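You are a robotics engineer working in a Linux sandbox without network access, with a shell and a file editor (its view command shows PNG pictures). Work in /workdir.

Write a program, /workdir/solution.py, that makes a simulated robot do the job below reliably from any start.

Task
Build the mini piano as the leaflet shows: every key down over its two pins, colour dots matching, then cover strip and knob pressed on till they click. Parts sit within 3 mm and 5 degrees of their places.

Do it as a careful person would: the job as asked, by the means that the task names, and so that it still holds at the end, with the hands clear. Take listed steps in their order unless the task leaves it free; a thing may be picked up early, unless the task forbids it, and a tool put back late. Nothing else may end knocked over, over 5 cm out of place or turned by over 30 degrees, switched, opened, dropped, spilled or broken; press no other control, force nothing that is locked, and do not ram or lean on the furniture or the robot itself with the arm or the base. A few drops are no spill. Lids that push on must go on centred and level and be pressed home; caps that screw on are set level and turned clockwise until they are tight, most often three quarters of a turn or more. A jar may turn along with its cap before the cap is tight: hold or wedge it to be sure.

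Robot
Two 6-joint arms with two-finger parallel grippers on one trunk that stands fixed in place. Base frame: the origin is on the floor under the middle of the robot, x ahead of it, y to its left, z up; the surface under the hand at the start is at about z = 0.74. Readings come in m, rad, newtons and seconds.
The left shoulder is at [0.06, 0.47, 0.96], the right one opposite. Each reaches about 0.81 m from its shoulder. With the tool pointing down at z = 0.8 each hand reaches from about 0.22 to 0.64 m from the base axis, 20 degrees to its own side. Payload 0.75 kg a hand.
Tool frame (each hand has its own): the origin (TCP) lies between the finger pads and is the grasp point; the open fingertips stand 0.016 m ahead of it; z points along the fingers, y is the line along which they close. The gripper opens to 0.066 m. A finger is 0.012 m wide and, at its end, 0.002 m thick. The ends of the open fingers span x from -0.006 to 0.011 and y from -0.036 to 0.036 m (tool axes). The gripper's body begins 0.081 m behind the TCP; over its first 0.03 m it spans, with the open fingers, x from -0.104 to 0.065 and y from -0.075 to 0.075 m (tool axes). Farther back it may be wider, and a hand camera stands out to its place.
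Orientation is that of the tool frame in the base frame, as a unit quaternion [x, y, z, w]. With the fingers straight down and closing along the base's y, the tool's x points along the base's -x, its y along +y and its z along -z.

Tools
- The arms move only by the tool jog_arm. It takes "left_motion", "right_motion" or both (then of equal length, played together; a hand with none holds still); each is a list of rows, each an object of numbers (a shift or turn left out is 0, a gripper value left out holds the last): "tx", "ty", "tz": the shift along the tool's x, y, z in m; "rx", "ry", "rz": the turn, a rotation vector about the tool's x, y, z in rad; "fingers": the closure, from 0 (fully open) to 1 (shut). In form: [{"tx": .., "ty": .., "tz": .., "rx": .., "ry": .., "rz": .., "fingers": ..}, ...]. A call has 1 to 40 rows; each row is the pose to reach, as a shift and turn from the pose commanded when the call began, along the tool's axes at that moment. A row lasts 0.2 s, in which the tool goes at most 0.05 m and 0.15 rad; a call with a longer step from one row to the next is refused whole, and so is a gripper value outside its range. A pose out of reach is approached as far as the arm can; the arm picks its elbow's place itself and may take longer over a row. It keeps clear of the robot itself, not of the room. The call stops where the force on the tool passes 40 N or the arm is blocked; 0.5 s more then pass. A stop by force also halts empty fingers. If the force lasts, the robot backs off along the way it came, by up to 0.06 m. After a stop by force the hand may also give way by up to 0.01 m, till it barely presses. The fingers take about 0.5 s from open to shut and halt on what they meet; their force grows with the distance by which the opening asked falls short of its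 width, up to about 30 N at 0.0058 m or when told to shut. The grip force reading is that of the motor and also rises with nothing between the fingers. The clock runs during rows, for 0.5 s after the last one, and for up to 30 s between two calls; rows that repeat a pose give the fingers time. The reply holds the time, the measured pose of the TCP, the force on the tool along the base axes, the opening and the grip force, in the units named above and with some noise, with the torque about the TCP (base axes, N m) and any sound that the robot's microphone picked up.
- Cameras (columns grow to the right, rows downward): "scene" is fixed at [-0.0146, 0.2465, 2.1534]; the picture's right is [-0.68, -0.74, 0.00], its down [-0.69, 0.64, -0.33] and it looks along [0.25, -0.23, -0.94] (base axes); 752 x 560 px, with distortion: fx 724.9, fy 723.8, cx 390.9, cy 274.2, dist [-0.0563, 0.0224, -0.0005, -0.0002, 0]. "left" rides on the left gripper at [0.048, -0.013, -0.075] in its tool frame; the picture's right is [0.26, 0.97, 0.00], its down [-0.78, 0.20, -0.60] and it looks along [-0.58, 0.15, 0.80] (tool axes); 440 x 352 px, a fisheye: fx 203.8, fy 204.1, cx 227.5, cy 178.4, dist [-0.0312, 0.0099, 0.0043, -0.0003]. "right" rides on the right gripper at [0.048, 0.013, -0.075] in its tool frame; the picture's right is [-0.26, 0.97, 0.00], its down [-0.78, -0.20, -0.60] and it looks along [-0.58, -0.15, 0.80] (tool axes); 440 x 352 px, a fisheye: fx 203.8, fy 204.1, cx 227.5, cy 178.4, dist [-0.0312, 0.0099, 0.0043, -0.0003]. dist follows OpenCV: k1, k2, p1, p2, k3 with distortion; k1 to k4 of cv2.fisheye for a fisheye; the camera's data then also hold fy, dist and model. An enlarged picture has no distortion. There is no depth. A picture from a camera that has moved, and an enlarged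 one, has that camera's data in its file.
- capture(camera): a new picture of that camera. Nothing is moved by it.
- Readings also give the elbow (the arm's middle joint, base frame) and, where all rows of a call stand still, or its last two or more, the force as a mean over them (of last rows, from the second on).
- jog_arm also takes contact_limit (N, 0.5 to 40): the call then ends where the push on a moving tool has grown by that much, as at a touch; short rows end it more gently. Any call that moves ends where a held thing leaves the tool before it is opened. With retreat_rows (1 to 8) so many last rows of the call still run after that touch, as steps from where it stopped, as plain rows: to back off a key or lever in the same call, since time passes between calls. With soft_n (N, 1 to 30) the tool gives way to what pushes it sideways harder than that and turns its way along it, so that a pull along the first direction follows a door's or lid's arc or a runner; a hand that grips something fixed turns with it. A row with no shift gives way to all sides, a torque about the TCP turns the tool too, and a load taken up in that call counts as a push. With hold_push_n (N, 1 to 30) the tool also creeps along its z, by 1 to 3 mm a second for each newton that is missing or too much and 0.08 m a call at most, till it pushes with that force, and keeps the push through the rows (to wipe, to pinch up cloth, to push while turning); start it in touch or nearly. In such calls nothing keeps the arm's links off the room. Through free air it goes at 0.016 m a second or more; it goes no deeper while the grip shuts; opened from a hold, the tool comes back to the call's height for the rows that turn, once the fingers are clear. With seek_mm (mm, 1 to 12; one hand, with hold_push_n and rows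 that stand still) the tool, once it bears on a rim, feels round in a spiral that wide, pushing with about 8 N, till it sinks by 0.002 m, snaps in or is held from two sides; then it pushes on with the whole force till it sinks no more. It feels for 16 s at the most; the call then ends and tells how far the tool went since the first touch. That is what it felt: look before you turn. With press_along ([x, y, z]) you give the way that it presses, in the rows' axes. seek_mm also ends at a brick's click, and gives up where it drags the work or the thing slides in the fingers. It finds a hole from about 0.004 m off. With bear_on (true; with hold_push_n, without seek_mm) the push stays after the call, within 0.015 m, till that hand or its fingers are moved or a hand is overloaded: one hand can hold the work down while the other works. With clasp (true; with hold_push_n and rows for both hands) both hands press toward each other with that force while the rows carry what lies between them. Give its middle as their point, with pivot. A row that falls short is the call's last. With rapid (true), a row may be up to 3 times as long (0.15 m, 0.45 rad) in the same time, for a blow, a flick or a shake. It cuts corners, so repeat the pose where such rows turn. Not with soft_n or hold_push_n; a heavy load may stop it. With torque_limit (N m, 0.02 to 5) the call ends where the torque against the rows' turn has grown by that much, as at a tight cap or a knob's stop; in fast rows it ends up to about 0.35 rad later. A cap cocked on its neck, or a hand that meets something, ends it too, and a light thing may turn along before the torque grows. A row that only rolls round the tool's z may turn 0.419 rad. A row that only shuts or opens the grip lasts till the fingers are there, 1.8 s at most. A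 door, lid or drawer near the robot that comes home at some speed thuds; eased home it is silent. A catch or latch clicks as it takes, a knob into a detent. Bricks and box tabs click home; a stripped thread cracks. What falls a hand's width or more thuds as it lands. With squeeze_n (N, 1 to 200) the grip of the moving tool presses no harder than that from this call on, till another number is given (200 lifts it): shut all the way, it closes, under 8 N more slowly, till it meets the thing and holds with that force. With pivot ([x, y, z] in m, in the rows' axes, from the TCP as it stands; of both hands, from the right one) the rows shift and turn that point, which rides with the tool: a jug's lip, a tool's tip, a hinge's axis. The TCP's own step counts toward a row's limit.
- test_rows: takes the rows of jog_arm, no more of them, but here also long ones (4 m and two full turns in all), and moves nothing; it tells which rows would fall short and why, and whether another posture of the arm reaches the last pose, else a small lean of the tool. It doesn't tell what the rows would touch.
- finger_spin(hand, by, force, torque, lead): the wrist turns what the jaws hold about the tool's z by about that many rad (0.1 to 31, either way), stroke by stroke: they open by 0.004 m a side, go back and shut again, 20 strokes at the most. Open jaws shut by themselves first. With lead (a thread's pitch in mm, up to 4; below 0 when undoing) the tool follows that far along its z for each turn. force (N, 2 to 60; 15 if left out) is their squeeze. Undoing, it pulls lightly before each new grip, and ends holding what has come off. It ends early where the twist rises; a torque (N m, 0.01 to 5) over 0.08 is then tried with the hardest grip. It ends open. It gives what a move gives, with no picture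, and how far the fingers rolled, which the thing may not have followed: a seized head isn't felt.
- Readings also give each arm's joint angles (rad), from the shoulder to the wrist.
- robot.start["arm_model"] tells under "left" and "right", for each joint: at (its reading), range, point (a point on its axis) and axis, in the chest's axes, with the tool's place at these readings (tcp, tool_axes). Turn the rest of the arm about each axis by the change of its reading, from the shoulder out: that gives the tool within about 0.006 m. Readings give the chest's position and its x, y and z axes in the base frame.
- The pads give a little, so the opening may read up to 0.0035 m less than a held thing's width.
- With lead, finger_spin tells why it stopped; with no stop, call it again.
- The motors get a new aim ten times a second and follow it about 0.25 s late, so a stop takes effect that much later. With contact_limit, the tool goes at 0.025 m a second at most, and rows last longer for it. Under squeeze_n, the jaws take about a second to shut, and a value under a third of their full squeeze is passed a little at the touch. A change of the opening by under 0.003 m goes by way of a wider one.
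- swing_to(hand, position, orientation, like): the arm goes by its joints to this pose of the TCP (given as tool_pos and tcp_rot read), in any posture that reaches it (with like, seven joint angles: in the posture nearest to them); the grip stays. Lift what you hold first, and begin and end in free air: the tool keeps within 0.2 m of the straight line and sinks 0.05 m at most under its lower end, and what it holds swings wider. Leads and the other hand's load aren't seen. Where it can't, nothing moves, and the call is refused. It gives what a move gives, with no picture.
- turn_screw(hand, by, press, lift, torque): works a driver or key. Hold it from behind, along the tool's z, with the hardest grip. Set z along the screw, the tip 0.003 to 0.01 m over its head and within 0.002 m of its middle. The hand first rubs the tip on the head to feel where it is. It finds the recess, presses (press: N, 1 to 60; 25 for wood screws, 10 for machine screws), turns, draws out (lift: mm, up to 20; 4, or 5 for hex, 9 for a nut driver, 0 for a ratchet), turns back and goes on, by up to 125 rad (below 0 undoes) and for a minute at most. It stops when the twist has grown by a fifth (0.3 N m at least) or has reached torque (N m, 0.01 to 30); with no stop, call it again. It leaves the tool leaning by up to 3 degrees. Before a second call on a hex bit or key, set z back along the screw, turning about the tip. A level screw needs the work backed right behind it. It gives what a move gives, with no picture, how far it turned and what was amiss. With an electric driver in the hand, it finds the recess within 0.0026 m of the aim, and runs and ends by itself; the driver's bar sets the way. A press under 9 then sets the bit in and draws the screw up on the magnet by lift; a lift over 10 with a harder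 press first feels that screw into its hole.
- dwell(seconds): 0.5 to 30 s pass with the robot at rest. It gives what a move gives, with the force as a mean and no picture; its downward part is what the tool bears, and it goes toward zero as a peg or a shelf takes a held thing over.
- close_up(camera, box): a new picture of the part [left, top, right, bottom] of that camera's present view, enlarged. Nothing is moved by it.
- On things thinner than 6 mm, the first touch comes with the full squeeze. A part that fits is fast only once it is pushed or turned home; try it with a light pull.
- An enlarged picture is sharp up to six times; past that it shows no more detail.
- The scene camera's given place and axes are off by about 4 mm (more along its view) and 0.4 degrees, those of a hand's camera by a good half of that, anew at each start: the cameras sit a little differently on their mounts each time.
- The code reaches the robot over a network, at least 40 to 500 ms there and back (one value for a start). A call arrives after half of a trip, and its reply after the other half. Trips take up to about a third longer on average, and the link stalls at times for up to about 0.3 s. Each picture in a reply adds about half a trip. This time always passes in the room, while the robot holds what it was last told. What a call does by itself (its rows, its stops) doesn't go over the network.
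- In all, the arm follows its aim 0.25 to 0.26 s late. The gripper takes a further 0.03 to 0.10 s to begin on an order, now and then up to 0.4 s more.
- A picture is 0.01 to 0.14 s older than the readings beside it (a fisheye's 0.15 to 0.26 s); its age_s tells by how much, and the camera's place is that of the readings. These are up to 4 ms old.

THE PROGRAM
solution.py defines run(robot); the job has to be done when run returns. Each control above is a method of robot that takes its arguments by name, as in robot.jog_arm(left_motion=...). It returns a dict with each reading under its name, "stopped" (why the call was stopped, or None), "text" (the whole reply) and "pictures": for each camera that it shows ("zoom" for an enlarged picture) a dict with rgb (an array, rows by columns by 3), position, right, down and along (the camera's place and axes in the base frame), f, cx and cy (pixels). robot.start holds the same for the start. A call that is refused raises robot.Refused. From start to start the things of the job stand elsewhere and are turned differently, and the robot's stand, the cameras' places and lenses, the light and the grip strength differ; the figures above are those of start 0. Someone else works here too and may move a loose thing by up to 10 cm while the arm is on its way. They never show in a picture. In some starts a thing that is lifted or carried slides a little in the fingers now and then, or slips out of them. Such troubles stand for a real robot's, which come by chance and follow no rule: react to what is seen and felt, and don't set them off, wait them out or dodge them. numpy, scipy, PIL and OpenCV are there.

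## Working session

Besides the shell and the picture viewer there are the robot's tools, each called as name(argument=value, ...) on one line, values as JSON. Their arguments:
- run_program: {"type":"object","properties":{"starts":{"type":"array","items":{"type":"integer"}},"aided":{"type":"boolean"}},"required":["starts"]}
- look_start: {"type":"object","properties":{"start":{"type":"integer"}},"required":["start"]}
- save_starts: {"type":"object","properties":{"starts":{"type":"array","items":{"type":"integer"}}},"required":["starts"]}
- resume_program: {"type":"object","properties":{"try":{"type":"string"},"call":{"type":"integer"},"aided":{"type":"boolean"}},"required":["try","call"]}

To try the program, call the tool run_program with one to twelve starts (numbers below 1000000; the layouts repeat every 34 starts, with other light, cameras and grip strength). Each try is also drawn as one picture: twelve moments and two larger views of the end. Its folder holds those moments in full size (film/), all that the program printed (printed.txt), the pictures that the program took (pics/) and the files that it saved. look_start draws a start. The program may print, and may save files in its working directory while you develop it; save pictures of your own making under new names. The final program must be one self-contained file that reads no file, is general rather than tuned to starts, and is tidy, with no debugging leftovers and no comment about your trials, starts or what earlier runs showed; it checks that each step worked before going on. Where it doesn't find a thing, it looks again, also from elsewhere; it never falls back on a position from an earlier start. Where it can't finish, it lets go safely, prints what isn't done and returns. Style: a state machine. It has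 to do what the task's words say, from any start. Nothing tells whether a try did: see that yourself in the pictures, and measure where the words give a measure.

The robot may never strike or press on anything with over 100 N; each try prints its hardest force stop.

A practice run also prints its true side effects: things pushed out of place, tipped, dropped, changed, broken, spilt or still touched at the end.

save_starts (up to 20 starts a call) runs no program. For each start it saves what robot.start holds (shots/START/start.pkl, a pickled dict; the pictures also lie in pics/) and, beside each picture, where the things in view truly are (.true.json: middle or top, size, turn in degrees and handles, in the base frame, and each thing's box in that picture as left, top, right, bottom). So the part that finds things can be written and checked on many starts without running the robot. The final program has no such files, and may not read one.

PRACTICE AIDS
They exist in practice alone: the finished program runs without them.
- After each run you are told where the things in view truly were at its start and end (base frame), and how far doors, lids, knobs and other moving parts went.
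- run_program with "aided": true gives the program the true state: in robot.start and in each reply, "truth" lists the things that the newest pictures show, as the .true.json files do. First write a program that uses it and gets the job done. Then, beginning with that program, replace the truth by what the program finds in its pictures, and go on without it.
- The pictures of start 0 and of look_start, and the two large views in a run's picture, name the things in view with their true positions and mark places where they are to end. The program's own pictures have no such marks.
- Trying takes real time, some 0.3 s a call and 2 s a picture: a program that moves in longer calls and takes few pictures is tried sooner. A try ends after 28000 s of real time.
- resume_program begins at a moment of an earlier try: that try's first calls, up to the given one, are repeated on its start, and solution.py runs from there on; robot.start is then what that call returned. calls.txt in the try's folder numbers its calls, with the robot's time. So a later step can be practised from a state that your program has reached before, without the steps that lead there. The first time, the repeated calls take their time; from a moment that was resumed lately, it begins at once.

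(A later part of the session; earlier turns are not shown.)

```bash
cd /workdir && wc -l src/*.py tails/*.py
```

```text
   105 src/10_math.py
    41 src/20_camera.py
   201 src/30_shapes.py
   115 src/35_parts.py
   148 src/40_tracker.py
    91 src/45_finder.py
   250 src/50_arm.py
   114 src/55_bench.py
   169 src/60_planner.py
   141 src/65_survey.py
    41 src/70_moves.py
   461 src/80_builder.py
    20 tails/aid.py
    20 tails/c1.py
    72 tails/dev.py
    20 tails/drop.py
    15 tails/rec.py
    26 tails/t1.py
    61 tails/t2.py
    70 tails/t3.py
  2181 total
```

View /workdir/tmp/a.png

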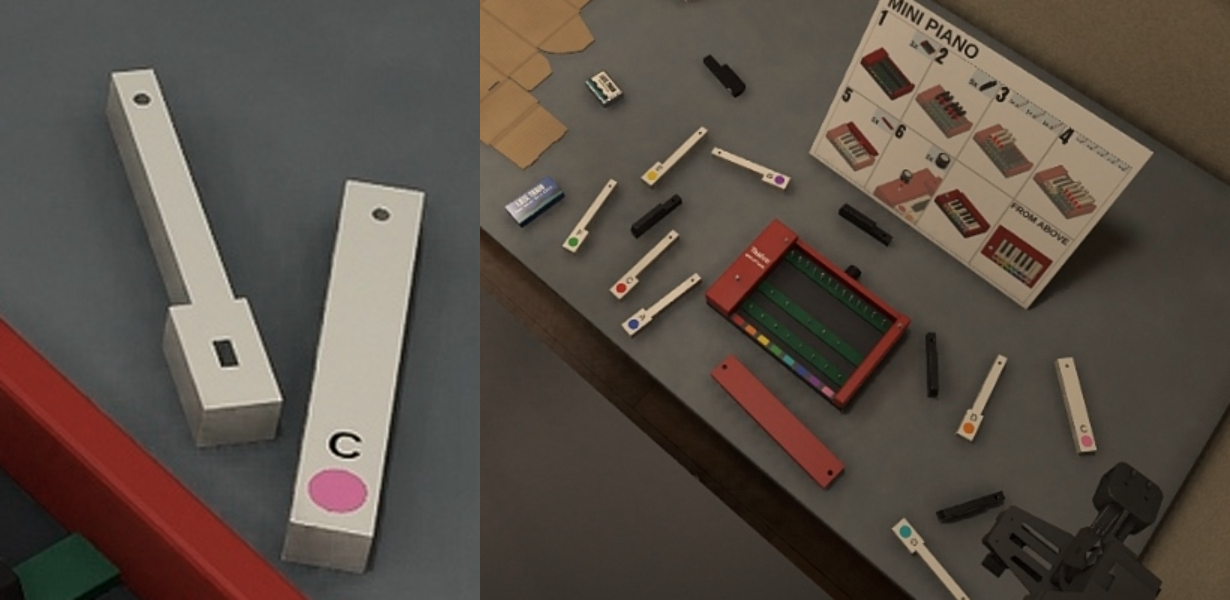

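```bash
cd /workdir && cat src/10_math.py src/20_camera.py src/30_shapes.py src/35_parts.py
```

```text
"""Builds the mini piano: black keys, white keys, cover strip, knob.

The scene camera finds the parts. The hand cameras measure them, and the frame,
by fitting outline models. Lengths are in metres and angles in radians.
"""
from copy import copy
from itertools import islice

import cv2
import numpy as np
from scipy.spatial import ConvexHull
from scipy.spatial.transform import Rotation

MM = 0.001
TABLE_Z = 0.74
UP = np.array([0.0, 0.0, 1.0])


# ---------------------------------------------------------------- poses

def unit(v):
    return v / (np.linalg.norm(v, axis=-1, keepdims=True) + 1e-12)


def wrap(angle):
    return (angle + np.pi) % (2 * np.pi) - np.pi


def grid(*axes):
    return np.stack(np.meshgrid(*axes, indexing='ij'), -1).reshape(-1, len(axes))


def turn_matrix(vector):
    return cv2.Rodrigues(np.array(vector, float))[0]


def turn_vector(matrix):
    skew = (matrix - matrix.T)[[2, 0, 1], [1, 2, 0]] / 2
    if np.trace(matrix) > 2.9999:
        return skew
    return cv2.Rodrigues(np.ascontiguousarray(matrix))[0].ravel()


def about(axis, angle):
    """Rotation matrices about a coordinate axis, for one angle or many."""
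    angle = np.asarray(angle, float)
    i, j = (axis + 1) % 3, (axis + 2) % 3
    R = np.zeros(angle.shape + (3, 3))
    R[..., axis, axis] = 1
    R[..., i, i] = R[..., j, j] = np.cos(angle)
    R[..., j, i] = np.sin(angle)
    R[..., i, j] = -R[..., j, i]
    return R


def pose(R, position=(0, 0, 0)):
    T = np.zeros(np.broadcast_shapes(np.shape(R)[:-2], np.shape(position)[:-1]) + (4, 4))
    T[..., :3, :3], T[..., :3, 3], T[..., 3, 3] = R, position, 1
    return T


def shift(x=0.0, y=0.0, z=0.0):
    return pose(np.eye(3), (x, y, z))


def upright(x, y, yaw, z=TABLE_Z):
    return pose(about(2, yaw), np.stack(np.broadcast_arrays(x, y, z), -1))


def hand_down(position, yaw, lean=0.0):
    """Fingers down with the camera toward `yaw`; `lean` swings the tips that way."""
    return pose(about(2, yaw) @ about(1, -lean) @ about(0, np.pi), position)


def inverse(T):
    R = np.swapaxes(T[..., :3, :3], -1, -2)
    return pose(R, -(R @ T[..., :3, 3:])[..., 0])


def apply(T, points):
    return np.asarray(points, float) @ np.swapaxes(T[..., :3, :3], -1, -2) + (
        T[:3, 3] if T.ndim == 2 else T[..., None, :3, 3])


def nudge(T, twist):
    return T @ pose(turn_matrix(twist[3:]), twist[:3])


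def twist_between(A, B):
    """Shift and turn from A to B, along A's axes."""
    D = inverse(A) @ B
    return np.r_[D[:3, 3], turn_vector(D[:3, :3])]


def yaw_of(T):
    return np.arctan2(T[..., 1, 0], T[..., 0, 0])


def likeness(A, B, turn, distance):
    """One for equal poses, and less as they differ by `turn` or `distance`."""
    return np.exp(-(((A - B)[..., :3, :] / (turn, turn, turn, distance)) ** 2).sum((-2, -1)))


class Trouble(Exception):
    """A step did not work out."""
# ---------------------------------------------------------------- pictures

class View:
    """A picture with its lens; `T` is the camera's pose as the robot gives it."""

    def __init__(self, picture):
        self.picture, self.rgb = picture, np.asarray(picture['rgb'])
        self.size = np.array(self.rgb.shape[1::-1])
        self.f = np.array([picture['f'], picture.get('fy', picture['f'])])
        self.centre = np.array([picture['cx'], picture['cy']]) - 0.5
        self.lens, self.dist = picture.get('model'), picture.get('dist')
        U, _, V = np.linalg.svd(np.c_[picture['right'], picture['down'], picture['along']])
        self.T = pose(U @ V, picture['position'])
        self.smooth = cv2.GaussianBlur(self.rgb.astype(np.float32), (0, 0), 0.7)
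        blurred = cv2.GaussianBlur(self.smooth, (0, 0), 1.3)
        self.evened = blurred / (blurred.max(2, keepdims=True) / 2 + 40)

    def pixels(self, points):
        """Where points, given in the camera's axes, lie in the picture."""
        xy, z, k = points[..., :2], points[..., 2:], self.dist
        if self.lens == 'fisheye':
            r = np.linalg.norm(xy, axis=-1, keepdims=True) + 1e-12
            angle = np.arctan2(r, z)
            return self.centre + self.f * xy / r * angle * np.polyval([*k[3::-1], 1], angle ** 2)
        xy = xy / np.maximum(z, 1e-4)
        if self.dist is not None:
            r2 = (xy ** 2).sum(-1, keepdims=True)
            p = np.array([k[3], k[2]])
            xy = xy * (np.polyval([k[4], k[1], k[0], 1], r2) + 2 * (xy @ p)[..., None]) + p * r2
        return self.centre + self.f * xy

    def shows(self, uv, margin=3):
        inside = np.all((uv > margin) & (uv < self.size - 1 - margin), -1)
        if self.lens == 'fisheye':
            inside &= np.linalg.norm(uv - self.centre, axis=-1) < 1.06 * self.f[0] - margin
        return inside


def sample(image, uv):
    uv = uv.astype(np.float32)
    return cv2.remap(image, uv[..., 0], uv[..., 1], cv2.INTER_LINEAR, borderMode=cv2.BORDER_REPLICATE)
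# ---------------------------------------------------------------- outline models

EDGE = np.dtype([('point', float, 3), ('along', float, 3), ('face', float, 3), ('beyond', float, 3),
                 ('colour', float, 3), ('radius', float), ('least', float), ('noise', float),
                 ('trust', float)])
BRIGHT = np.ones(3) / 3
RED = np.array([1.0, -0.7, -0.3])
FELT = np.array([-1.6, 2.0, -0.4])
STEEL = np.array([1.0, -0.2, 0.3])
ANY = np.zeros(3)


class Shape:
    """Edge points and convex solids of a thing. Its methods take millimetres.

    An edge runs anticlockwise round its face. It is used where that face looks at the camera,
    by a cosine of `least`, and the face beyond it does not. `colour` weighs the change of red,
    green and blue from outside to inside (ANY takes every change); `radius` rounds the edge.
    `noise` is the error, in pixels, to be expected where an edge is found.
    """

    def __init__(self, noise=0.6):
        self.edges, self.solids, self.noise = np.zeros(0, EDGE), [], noise

    def add(self, points, along, colour, face=0, beyond=0, radius=0, least=0.25):
        new = np.zeros(len(points), EDGE)
        values = points * MM, along, face, beyond, colour, radius * MM, least, self.noise, 1
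        for name, value in zip(EDGE.names, values):
            new[name] = value
        self.edges = np.concatenate([self.edges, new])

    def line(self, a, b, colour, step=5, **kind):
        a, b = np.array(a, float), np.array(b, float)
        count = max(2, round(np.linalg.norm(b - a) / step))
        self.add(a + (b - a) * (np.arange(count)[:, None] + 0.5) / count, unit(b - a), colour, **kind)

    def top(self, corners, colour, step):
        for a, b in zip(corners, np.roll(corners, -1, 0)):
            if np.linalg.norm(b - a) > 3:
                self.line(a, b, colour, step, face=UP)

    def ring(self, centre, radius, colour, count):
        R = about(2, np.arange(count) * 2 * np.pi / count)
        self.add(centre + radius * R[..., 0], R[..., 1], colour, face=UP)

    def rod(self, x, y, low, high, radius, colour, step=3):
        self.line((x, y, low), (x, y, high), colour, step, radius=radius)
        self.line((x, y, high), (x, y, low), colour, step, radius=radius)

    def solid(self, corners):
        self.solids.append(np.unique(ConvexHull(np.array(corners) * MM).equations.round(7), axis=0))

    def block(self, low, high, colour, step=5, floor=True, **kind):
        """The silhouette and solid between two level outlines."""
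        faces = [high] + [[low[i - 1], low[i], high[i], high[i - 1]] for i in range(len(low))]
        normals = {}
        for face in faces + [low[::-1]] * floor:
            normal = unit(np.cross(face, np.roll(face, -1, 0)).sum(0).astype(float))
            normals.update({(face[i - 1], face[i]): normal for i in range(len(face))})
        for (a, b), normal in normals.items():
            if (b, a) in normals:
                self.line(a, b, colour, step, face=normal, beyond=normals[b, a], **kind)
        self.solid(low + high)

    def join(self, other, T, trust=1.0):
        """A new shape: this one, and another at pose T."""
        edges = other.edges.copy()
        edges['point'] = apply(T, edges['point'])
        for name in ('along', 'face', 'beyond'):
            edges[name] = edges[name] @ T[:3, :3].T
        edges['trust'] *= trust
        both = Shape()
        both.edges = np.concatenate([self.edges, edges])
        both.solids = self.solids + other.solids_at(T)
        return both

    def solids_at(self, T):
        back = inverse(T)
        return [planes @ back for planes in self.solids]


def rectangle(x0, x1, y0, y1, z):
    return [(x0, y0, z), (x1, y0, z), (x1, y1, z), (x0, y1, z)]


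def box(x0, x1, y0, y1, z0, z1):
    return rectangle(x0, x1, y0, y1, z0), rectangle(x0, x1, y0, y1, z1)


# The frame's axes: x from the key fronts to the rear pins (x = 0), y toward the knob, z from the table.
DOTS = {'red': (180, 55, 50), 'orange': (225, 128, 52), 'yellow': (225, 190, 48), 'green': (68, 140, 68),
        'teal': (58, 152, 152), 'blue': (58, 75, 155), 'purple': (130, 65, 148), 'pink': (210, 112, 138)}
KEY_WHITE = np.array([232, 226, 212])
HUES = unit(np.array([np.subtract(rgb, np.mean(rgb)) for rgb in DOTS.values()]))
HEAD_Y = 82.25 - 23.5 * np.arange(8)
SLOT_WIDTH = np.array([70.5 / 5] * 5 + [94 / 7] * 7 + [23.5])
SLOT_Y = 94 - np.cumsum(SLOT_WIDTH) + SLOT_WIDTH / 2
WHITE_SLOTS, BLACK_SLOTS = [0, 2, 4, 5, 7, 9, 11, 12], [1, 3, 6, 8, 10]
RAIL_Z, CHEEK_Z, KEY_HEIGHT, KEY_GAP = 19.6, 46.0, 16.0, 1.2
STUDS, SHAFT = [(4, 104), (4, -104)], (-89, 119)
COVER_LIP = 9.0


def frame_shape():
    shape = Shape()
    for y, hue in zip(HEAD_Y, HUES):
        for side in (1, -1):
            x, edge = -130.8 + side * 4.5, y + side * 8
            shape.line((x, y - side * 5.5, 25.3), (x, y + side * 5.5, 25.3), hue, 3, face=UP)
            shape.line((-130.8 + side * 2.5, edge, 25.3), (-130.8 - side * 2.5, edge, 25.3), hue, 2, face=UP)
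    for x in (0, -65, -103):
        for side in (1, -1):
            shape.line((x + side * 8.9, -side * 90, RAIL_Z), (x + side * 8.9, side * 90, RAIL_Z),
                       FELT, 9, face=UP, beyond=(side, 0, 0))
    for y0, y1 in ((95.8, 141.9), (-111.8, -95.8)):
        shape.block(*box(-134.2, 21.2, y0 + 2.7, y1 - 2.7, 15, CHEEK_Z - 2.7), RED, 6, False, radius=2.7)
        shape.solid(sum(box(-136.4, 23.4, y0 + 0.5, y1 - 0.5, 0, CHEEK_Z - 0.5), []))
    for x, side in ((24, 1), (15.1, -1)):
        shape.line((x, -side * 92, 35.5), (x, side * 92, 35.5), RED, 8, face=UP, beyond=(side, 0, 0))
    shape.solid(sum(box(15.1, 24, -96, 96, 0, 35.5), []))
    shape.solid(sum(box(-135.8, -125.8, -96, 96, 0, 25.1), []))
    for y in SLOT_Y:
        shape.rod(0, y, RAIL_Z + 2, RAIL_Z + 12, 1.93, STEEL)
    for x, y in [(-65, y) for y in SLOT_Y[BLACK_SLOTS]] + [(-103, y) for y in HEAD_Y]:
        shape.rod(x, y, RAIL_Z + 1, RAIL_Z + 4, 1.93, STEEL)
    for x, y in STUDS + [SHAFT]:
        shape.rod(x, y, CHEEK_Z + 1, CHEEK_Z + 6, 2.95, -RED, 1.7)
    return shape


def head_offset(index):
    return HEAD_Y[index] - SLOT_Y[WHITE_SLOTS[index]]


def white_shape(index):
    """A white key; its origin lies under the rear hole."""
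    shape, middle = Shape(0.9), head_offset(index)
    tail, head = (SLOT_WIDTH[WHITE_SLOTS[index]] - KEY_GAP) / 2, (23.5 - KEY_GAP) / 2
    corners = np.array([(-123, middle - head), (-83.1, middle - head), (-83.1, -tail), (12, -tail),
                        (12, tail), (-83.1, tail), (-83.1, middle + head), (-123, middle + head)])
    shape.top(np.c_[corners, [KEY_HEIGHT] * 8], BRIGHT, 4)
    foot = np.c_[corners, [0] * 8]
    for a, b in zip(np.roll(foot, 1, 0), foot):
        if np.linalg.norm(b - a) > 3:
            shape.line(a, b, BRIGHT, 4, face=unit(np.cross(b - a, UP)), least=0.03)
    shape.ring((-109, middle, KEY_HEIGHT), 8, HUES[index] - BRIGHT / 2, 20)
    shape.ring((0, 0, KEY_HEIGHT), 2.55, -BRIGHT, 8)
    shape.solid(sum(box(-123, -83.1, middle - head, middle + head, 0, KEY_HEIGHT), []))
    shape.solid(sum(box(-83.1, 12, -tail, tail, 0, KEY_HEIGHT), []))
    return shape


def black_shape():
    """A black key; its origin lies under the rear hole. Its gloss may be darker or brighter than the ground."""
    shape, cap = Shape(1.8), rectangle(-77, -20.4, -4.95, 4.95, 27)
    shape.block(*box(-82, 12, -6, 6, 0, KEY_HEIGHT), ANY, 3, least=0.03)
    shape.block(rectangle(-82, -20.4, -6, 6, KEY_HEIGHT), cap, ANY, 3, False, least=0.03)
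    shape.top(cap, ANY, 4)
    shape.top(rectangle(-30, 12, -6, 6, KEY_HEIGHT), ANY, 3)
    shape.ring((0, 0, KEY_HEIGHT), 2.7, -BRIGHT, 12)
    return shape


def cover_shape():
    shape = Shape(1.2)
    shape.top(rectangle(-112, 112, -21, 21, 18), ANY, 3.5)
    for side in (1, -1):
        shape.line((90 * side, 21 * side, 0), (-90 * side, 21 * side, 0), RED, 8, face=(0, side, 0))
        shape.ring((104 * side, 0, 18), 3.3, -BRIGHT, 14)
    shape.solid(sum(box(-112, 112, -21, 21, COVER_LIP, 18), []))
    shape.solid(sum(box(-94, 94, -21, 21, 0, COVER_LIP), []))
    return shape


def knob_shape():
    shape = Shape(1.0)
    shape.ring((0, 0, 18), 7.9, BRIGHT, 32)
    shape.rod(0, 0, 2, 14, 10.8, -BRIGHT, 1.5)
    shape.solid([(10.3 * np.cos(a), 10.3 * np.sin(a), z) for a in np.arange(8) * np.pi / 4 for z in (0, 17)])
    return shape


def fingertip_shape(opening):
    """The fingertips' silhouettes, as the hand's own camera sees them."""
    shape, half = Shape(), opening / 2 / MM
    for side in (1, -1):
        for ends in (((-12, half + 1.9, -20), (-5.2, half, 0)), ((-5.2, half, 0), (5.2, half, 0)),
                     ((5.2, half + 0.8, 0), (9.2, half + 10.2, -20))):
            shape.line(*(np.array(ends) * (1, side, 1))[::-side], -BRIGHT, 1.2)
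    return shape


def finger_shape(opening):
    """Solids that hold the fingers."""
    shape, half = Shape(), opening / 2 / MM
    for side in (1, -1):
        for sections in (((-5.7, 5.7, -0.2, 1.8, 0.3), (-19, 14, 2, 20, -38)),
                         ((-18, 13, 2, 20, -36), (-24, 22, 4.5, 28, -49), (-38, 25, 7, 40, -68),
                          (-38, 25, 9, 60, -90))):
            shape.solid([(x, side * (half + y), z) for section in sections for x, y, z in rectangle(*section)])
    return shape
# ---------------------------------------------------------------- parts

GRIP = np.dtype([('tip', float, (4, 4)), ('opening', float), ('cost', float)])
FINGER_PLAY = 12.0
KEY_LEANS = [-0.42, -0.28, -0.12, 0.12, 0.28, 0.42]
WIDE_LEANS = [-0.95, -0.8, -0.68, -0.55] + KEY_LEANS + [0.55, 0.68]
SLANTS = grid([-0.42, -0.28, -0.14, 0, 0.14, 0.28, 0.42], [-0.45, -0.25, 0, 0.25, 0.45])


def place_mm(x, y, z):
    return shift(x * MM, y * MM, z * MM)


def grips_along(places, y, width, top, leans, floor=9.0, slants=((0, 0),)):
    """Grips across a part that lies along x, in millimetres, with the fingertips down to `floor`.

    A slant rolls the hand about the part's length and skews it about the upright, to reach farther.
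    """
    x, yaw, lean, slant = grid(places, (0, np.pi), leans, np.arange(len(slants))).T
    roll, skew = np.array(slants, float)[slant.astype(int)].T
    opening = width + FINGER_PLAY + 12 * np.abs(skew) + 1.5 * (top - floor - 4) * np.abs(roll)
    z = floor + 5.2 * np.abs(lean) + (opening / 2 - 4) * np.abs(roll)
    grips = np.zeros(len(x), GRIP)
    grips['tip'] = pose(about(2, skew) @ about(0, roll), np.c_[x, np.full_like(x, y), z] * MM) @ hand_down(
        (0, 0, 0), yaw, lean)
    grips['opening'] = opening * MM
    grips['cost'] = 2 * lean ** 2 + 5 * np.abs(roll) + 5 * np.abs(skew)
    return grips


class Part:
    """A loose part.

    `seat` is its place in the frame, `holes` what must meet the pins, `turns` its symmetry.
    `grips` serve to fit it, `spare_grips` only to move it on the table.
    `stages` are the heights over its seat at which it is lined up on the way down, `engaged` those under
    which its holes are on their pins, and `guard` that under which its neighbours leave the fingertips no room.
    """

    turns = np.eye(4)[None]
    clicks = False
    guard = 0.0

    def __init__(self, name, step, shape, seat, holes, bounds, grips, spare_grips):
        self.name, self.step, self.shape, self.seat = name, step, shape, seat
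        self.holes = np.array(holes, float) * MM
        self.corners = np.array(sum(box(*bounds), [])) * MM
        self.middle = self.corners.mean(0)
        self.length, self.width, self.height = np.ptp(self.corners, axis=0)
        self.spine = self.middle + np.linspace(-1, 1, 9)[:, None] * ((self.length - self.width) / 2 + 4 * MM, 0, 0)
        self.grips, self.spare_grips = grips, np.concatenate(spare_grips)
        self.spare_grips['cost'] += 12 * np.abs(self.spare_grips['tip'][:, 0, 3] - self.middle[0])
        self.pose, self.placed, self.handlings = None, False, 0

    def distrust(self, tip):
        """Makes grips like a failed one dearer."""
        for grips in (self.grips, self.spare_grips):
            grips['cost'] += 1.5 * likeness(grips['tip'], tip, 0.4, 0.03)


class BlackKey(Part):
    stages, engaged = np.array([27, 13, 2]) * MM, np.array([16, 6.5]) * MM

    def __init__(self, slot):
        super().__init__('black key', 0, black_shape(), place_mm(0, SLOT_Y[slot], RAIL_Z),
                         [(0, 0, 0), (-65, 0, 0)], (-82, 12, -6, 6, 0, 27),
                         grips_along([-45], 0, 12, 27, KEY_LEANS),
                         [grips_along([-74, -60, -45, -28], 0, 12, 27, WIDE_LEANS, 6, SLANTS),
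                          grips_along([-68, -50, -30], 0, 12, 27, WIDE_LEANS, 17, grid([-0.14, 0, 0.14], [0])),
                          grips_along([-10, 4], 0, 12, 16, WIDE_LEANS, 4, SLANTS)])


class WhiteKey(Part):
    stages, engaged = np.array([31, 18.5, 9]) * MM, np.array([18, 13.5]) * MM

    def __init__(self, index):
        y, head, tail = head_offset(index), 23.5 - KEY_GAP, SLOT_WIDTH[WHITE_SLOTS[index]] - KEY_GAP
        super().__init__(list(DOTS)[index] + ' key', 1 if index < 3 else 2, white_shape(index),
                         place_mm(0, SLOT_Y[WHITE_SLOTS[index]], RAIL_Z), [(0, 0, 0), (-103, y, 0)],
                         (-123, 12, y - head / 2, y + head / 2, 0, KEY_HEIGHT),
                         grips_along([-94], y, head, 16, KEY_LEANS),
                         [grips_along([-114, -94], y, head, 16, WIDE_LEANS, 4, SLANTS),
                          grips_along([-62, -42, -20, 3], 0, tail, 16, WIDE_LEANS, 4, SLANTS)])
        self.index = index
        self.guard = (CHEEK_Z - RAIL_Z if index in (0, 7) else KEY_HEIGHT) * MM


class Cover(Part):
    stages, engaged = np.array([22, 13, 5]) * MM, 8 * MM
    turns = pose(about(2, [0, np.pi]))
    clicks = True

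    def __init__(self):
        super().__init__('cover strip', 3, cover_shape(),
                         place_mm(STUDS[0][0], 0, CHEEK_Z - COVER_LIP) @ pose(about(2, np.pi / 2)),
                         [(y, 0, COVER_LIP) for _, y in STUDS], (-112, 112, -21, 21, 0, 18),
                         grips_along([0], 0, 42, 18, [-0.3, -0.15, 0, 0.15, 0.3], 9.5),
                         [grips_along([-60, -30, 0, 30, 60], 0, 42, 18, WIDE_LEANS, 4, grid([-0.2, 0, 0.2], [0]))])


class Knob(Part):
    stages, engaged = np.array([22, 14, 7]) * MM, 9.5 * MM
    turns = pose(about(2, np.arange(16) * np.pi / 8))
    clicks = True

    def __init__(self):
        super().__init__('knob', 4, knob_shape(), place_mm(*SHAFT, CHEEK_Z), [(0, 0, 0)], (-11, 11, -11, 11, 0, 18),
                         grips_along([0], 0, 22, 18, KEY_LEANS + [0], 8),
                         [grips_along([0], 0, 22, 18, WIDE_LEANS, 5),
                          grips_along([0], 0, 22, 18, np.arange(-7, 8) / 10, 7, grid(np.arange(-2, 3) * 0.14, [0]))])


def make_parts():
    """The parts in the leaflet's order."""
    return [BlackKey(slot) for slot in BLACK_SLOTS] + [WhiteKey(i) for i in range(8)] + [Cover(), Knob()]
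```

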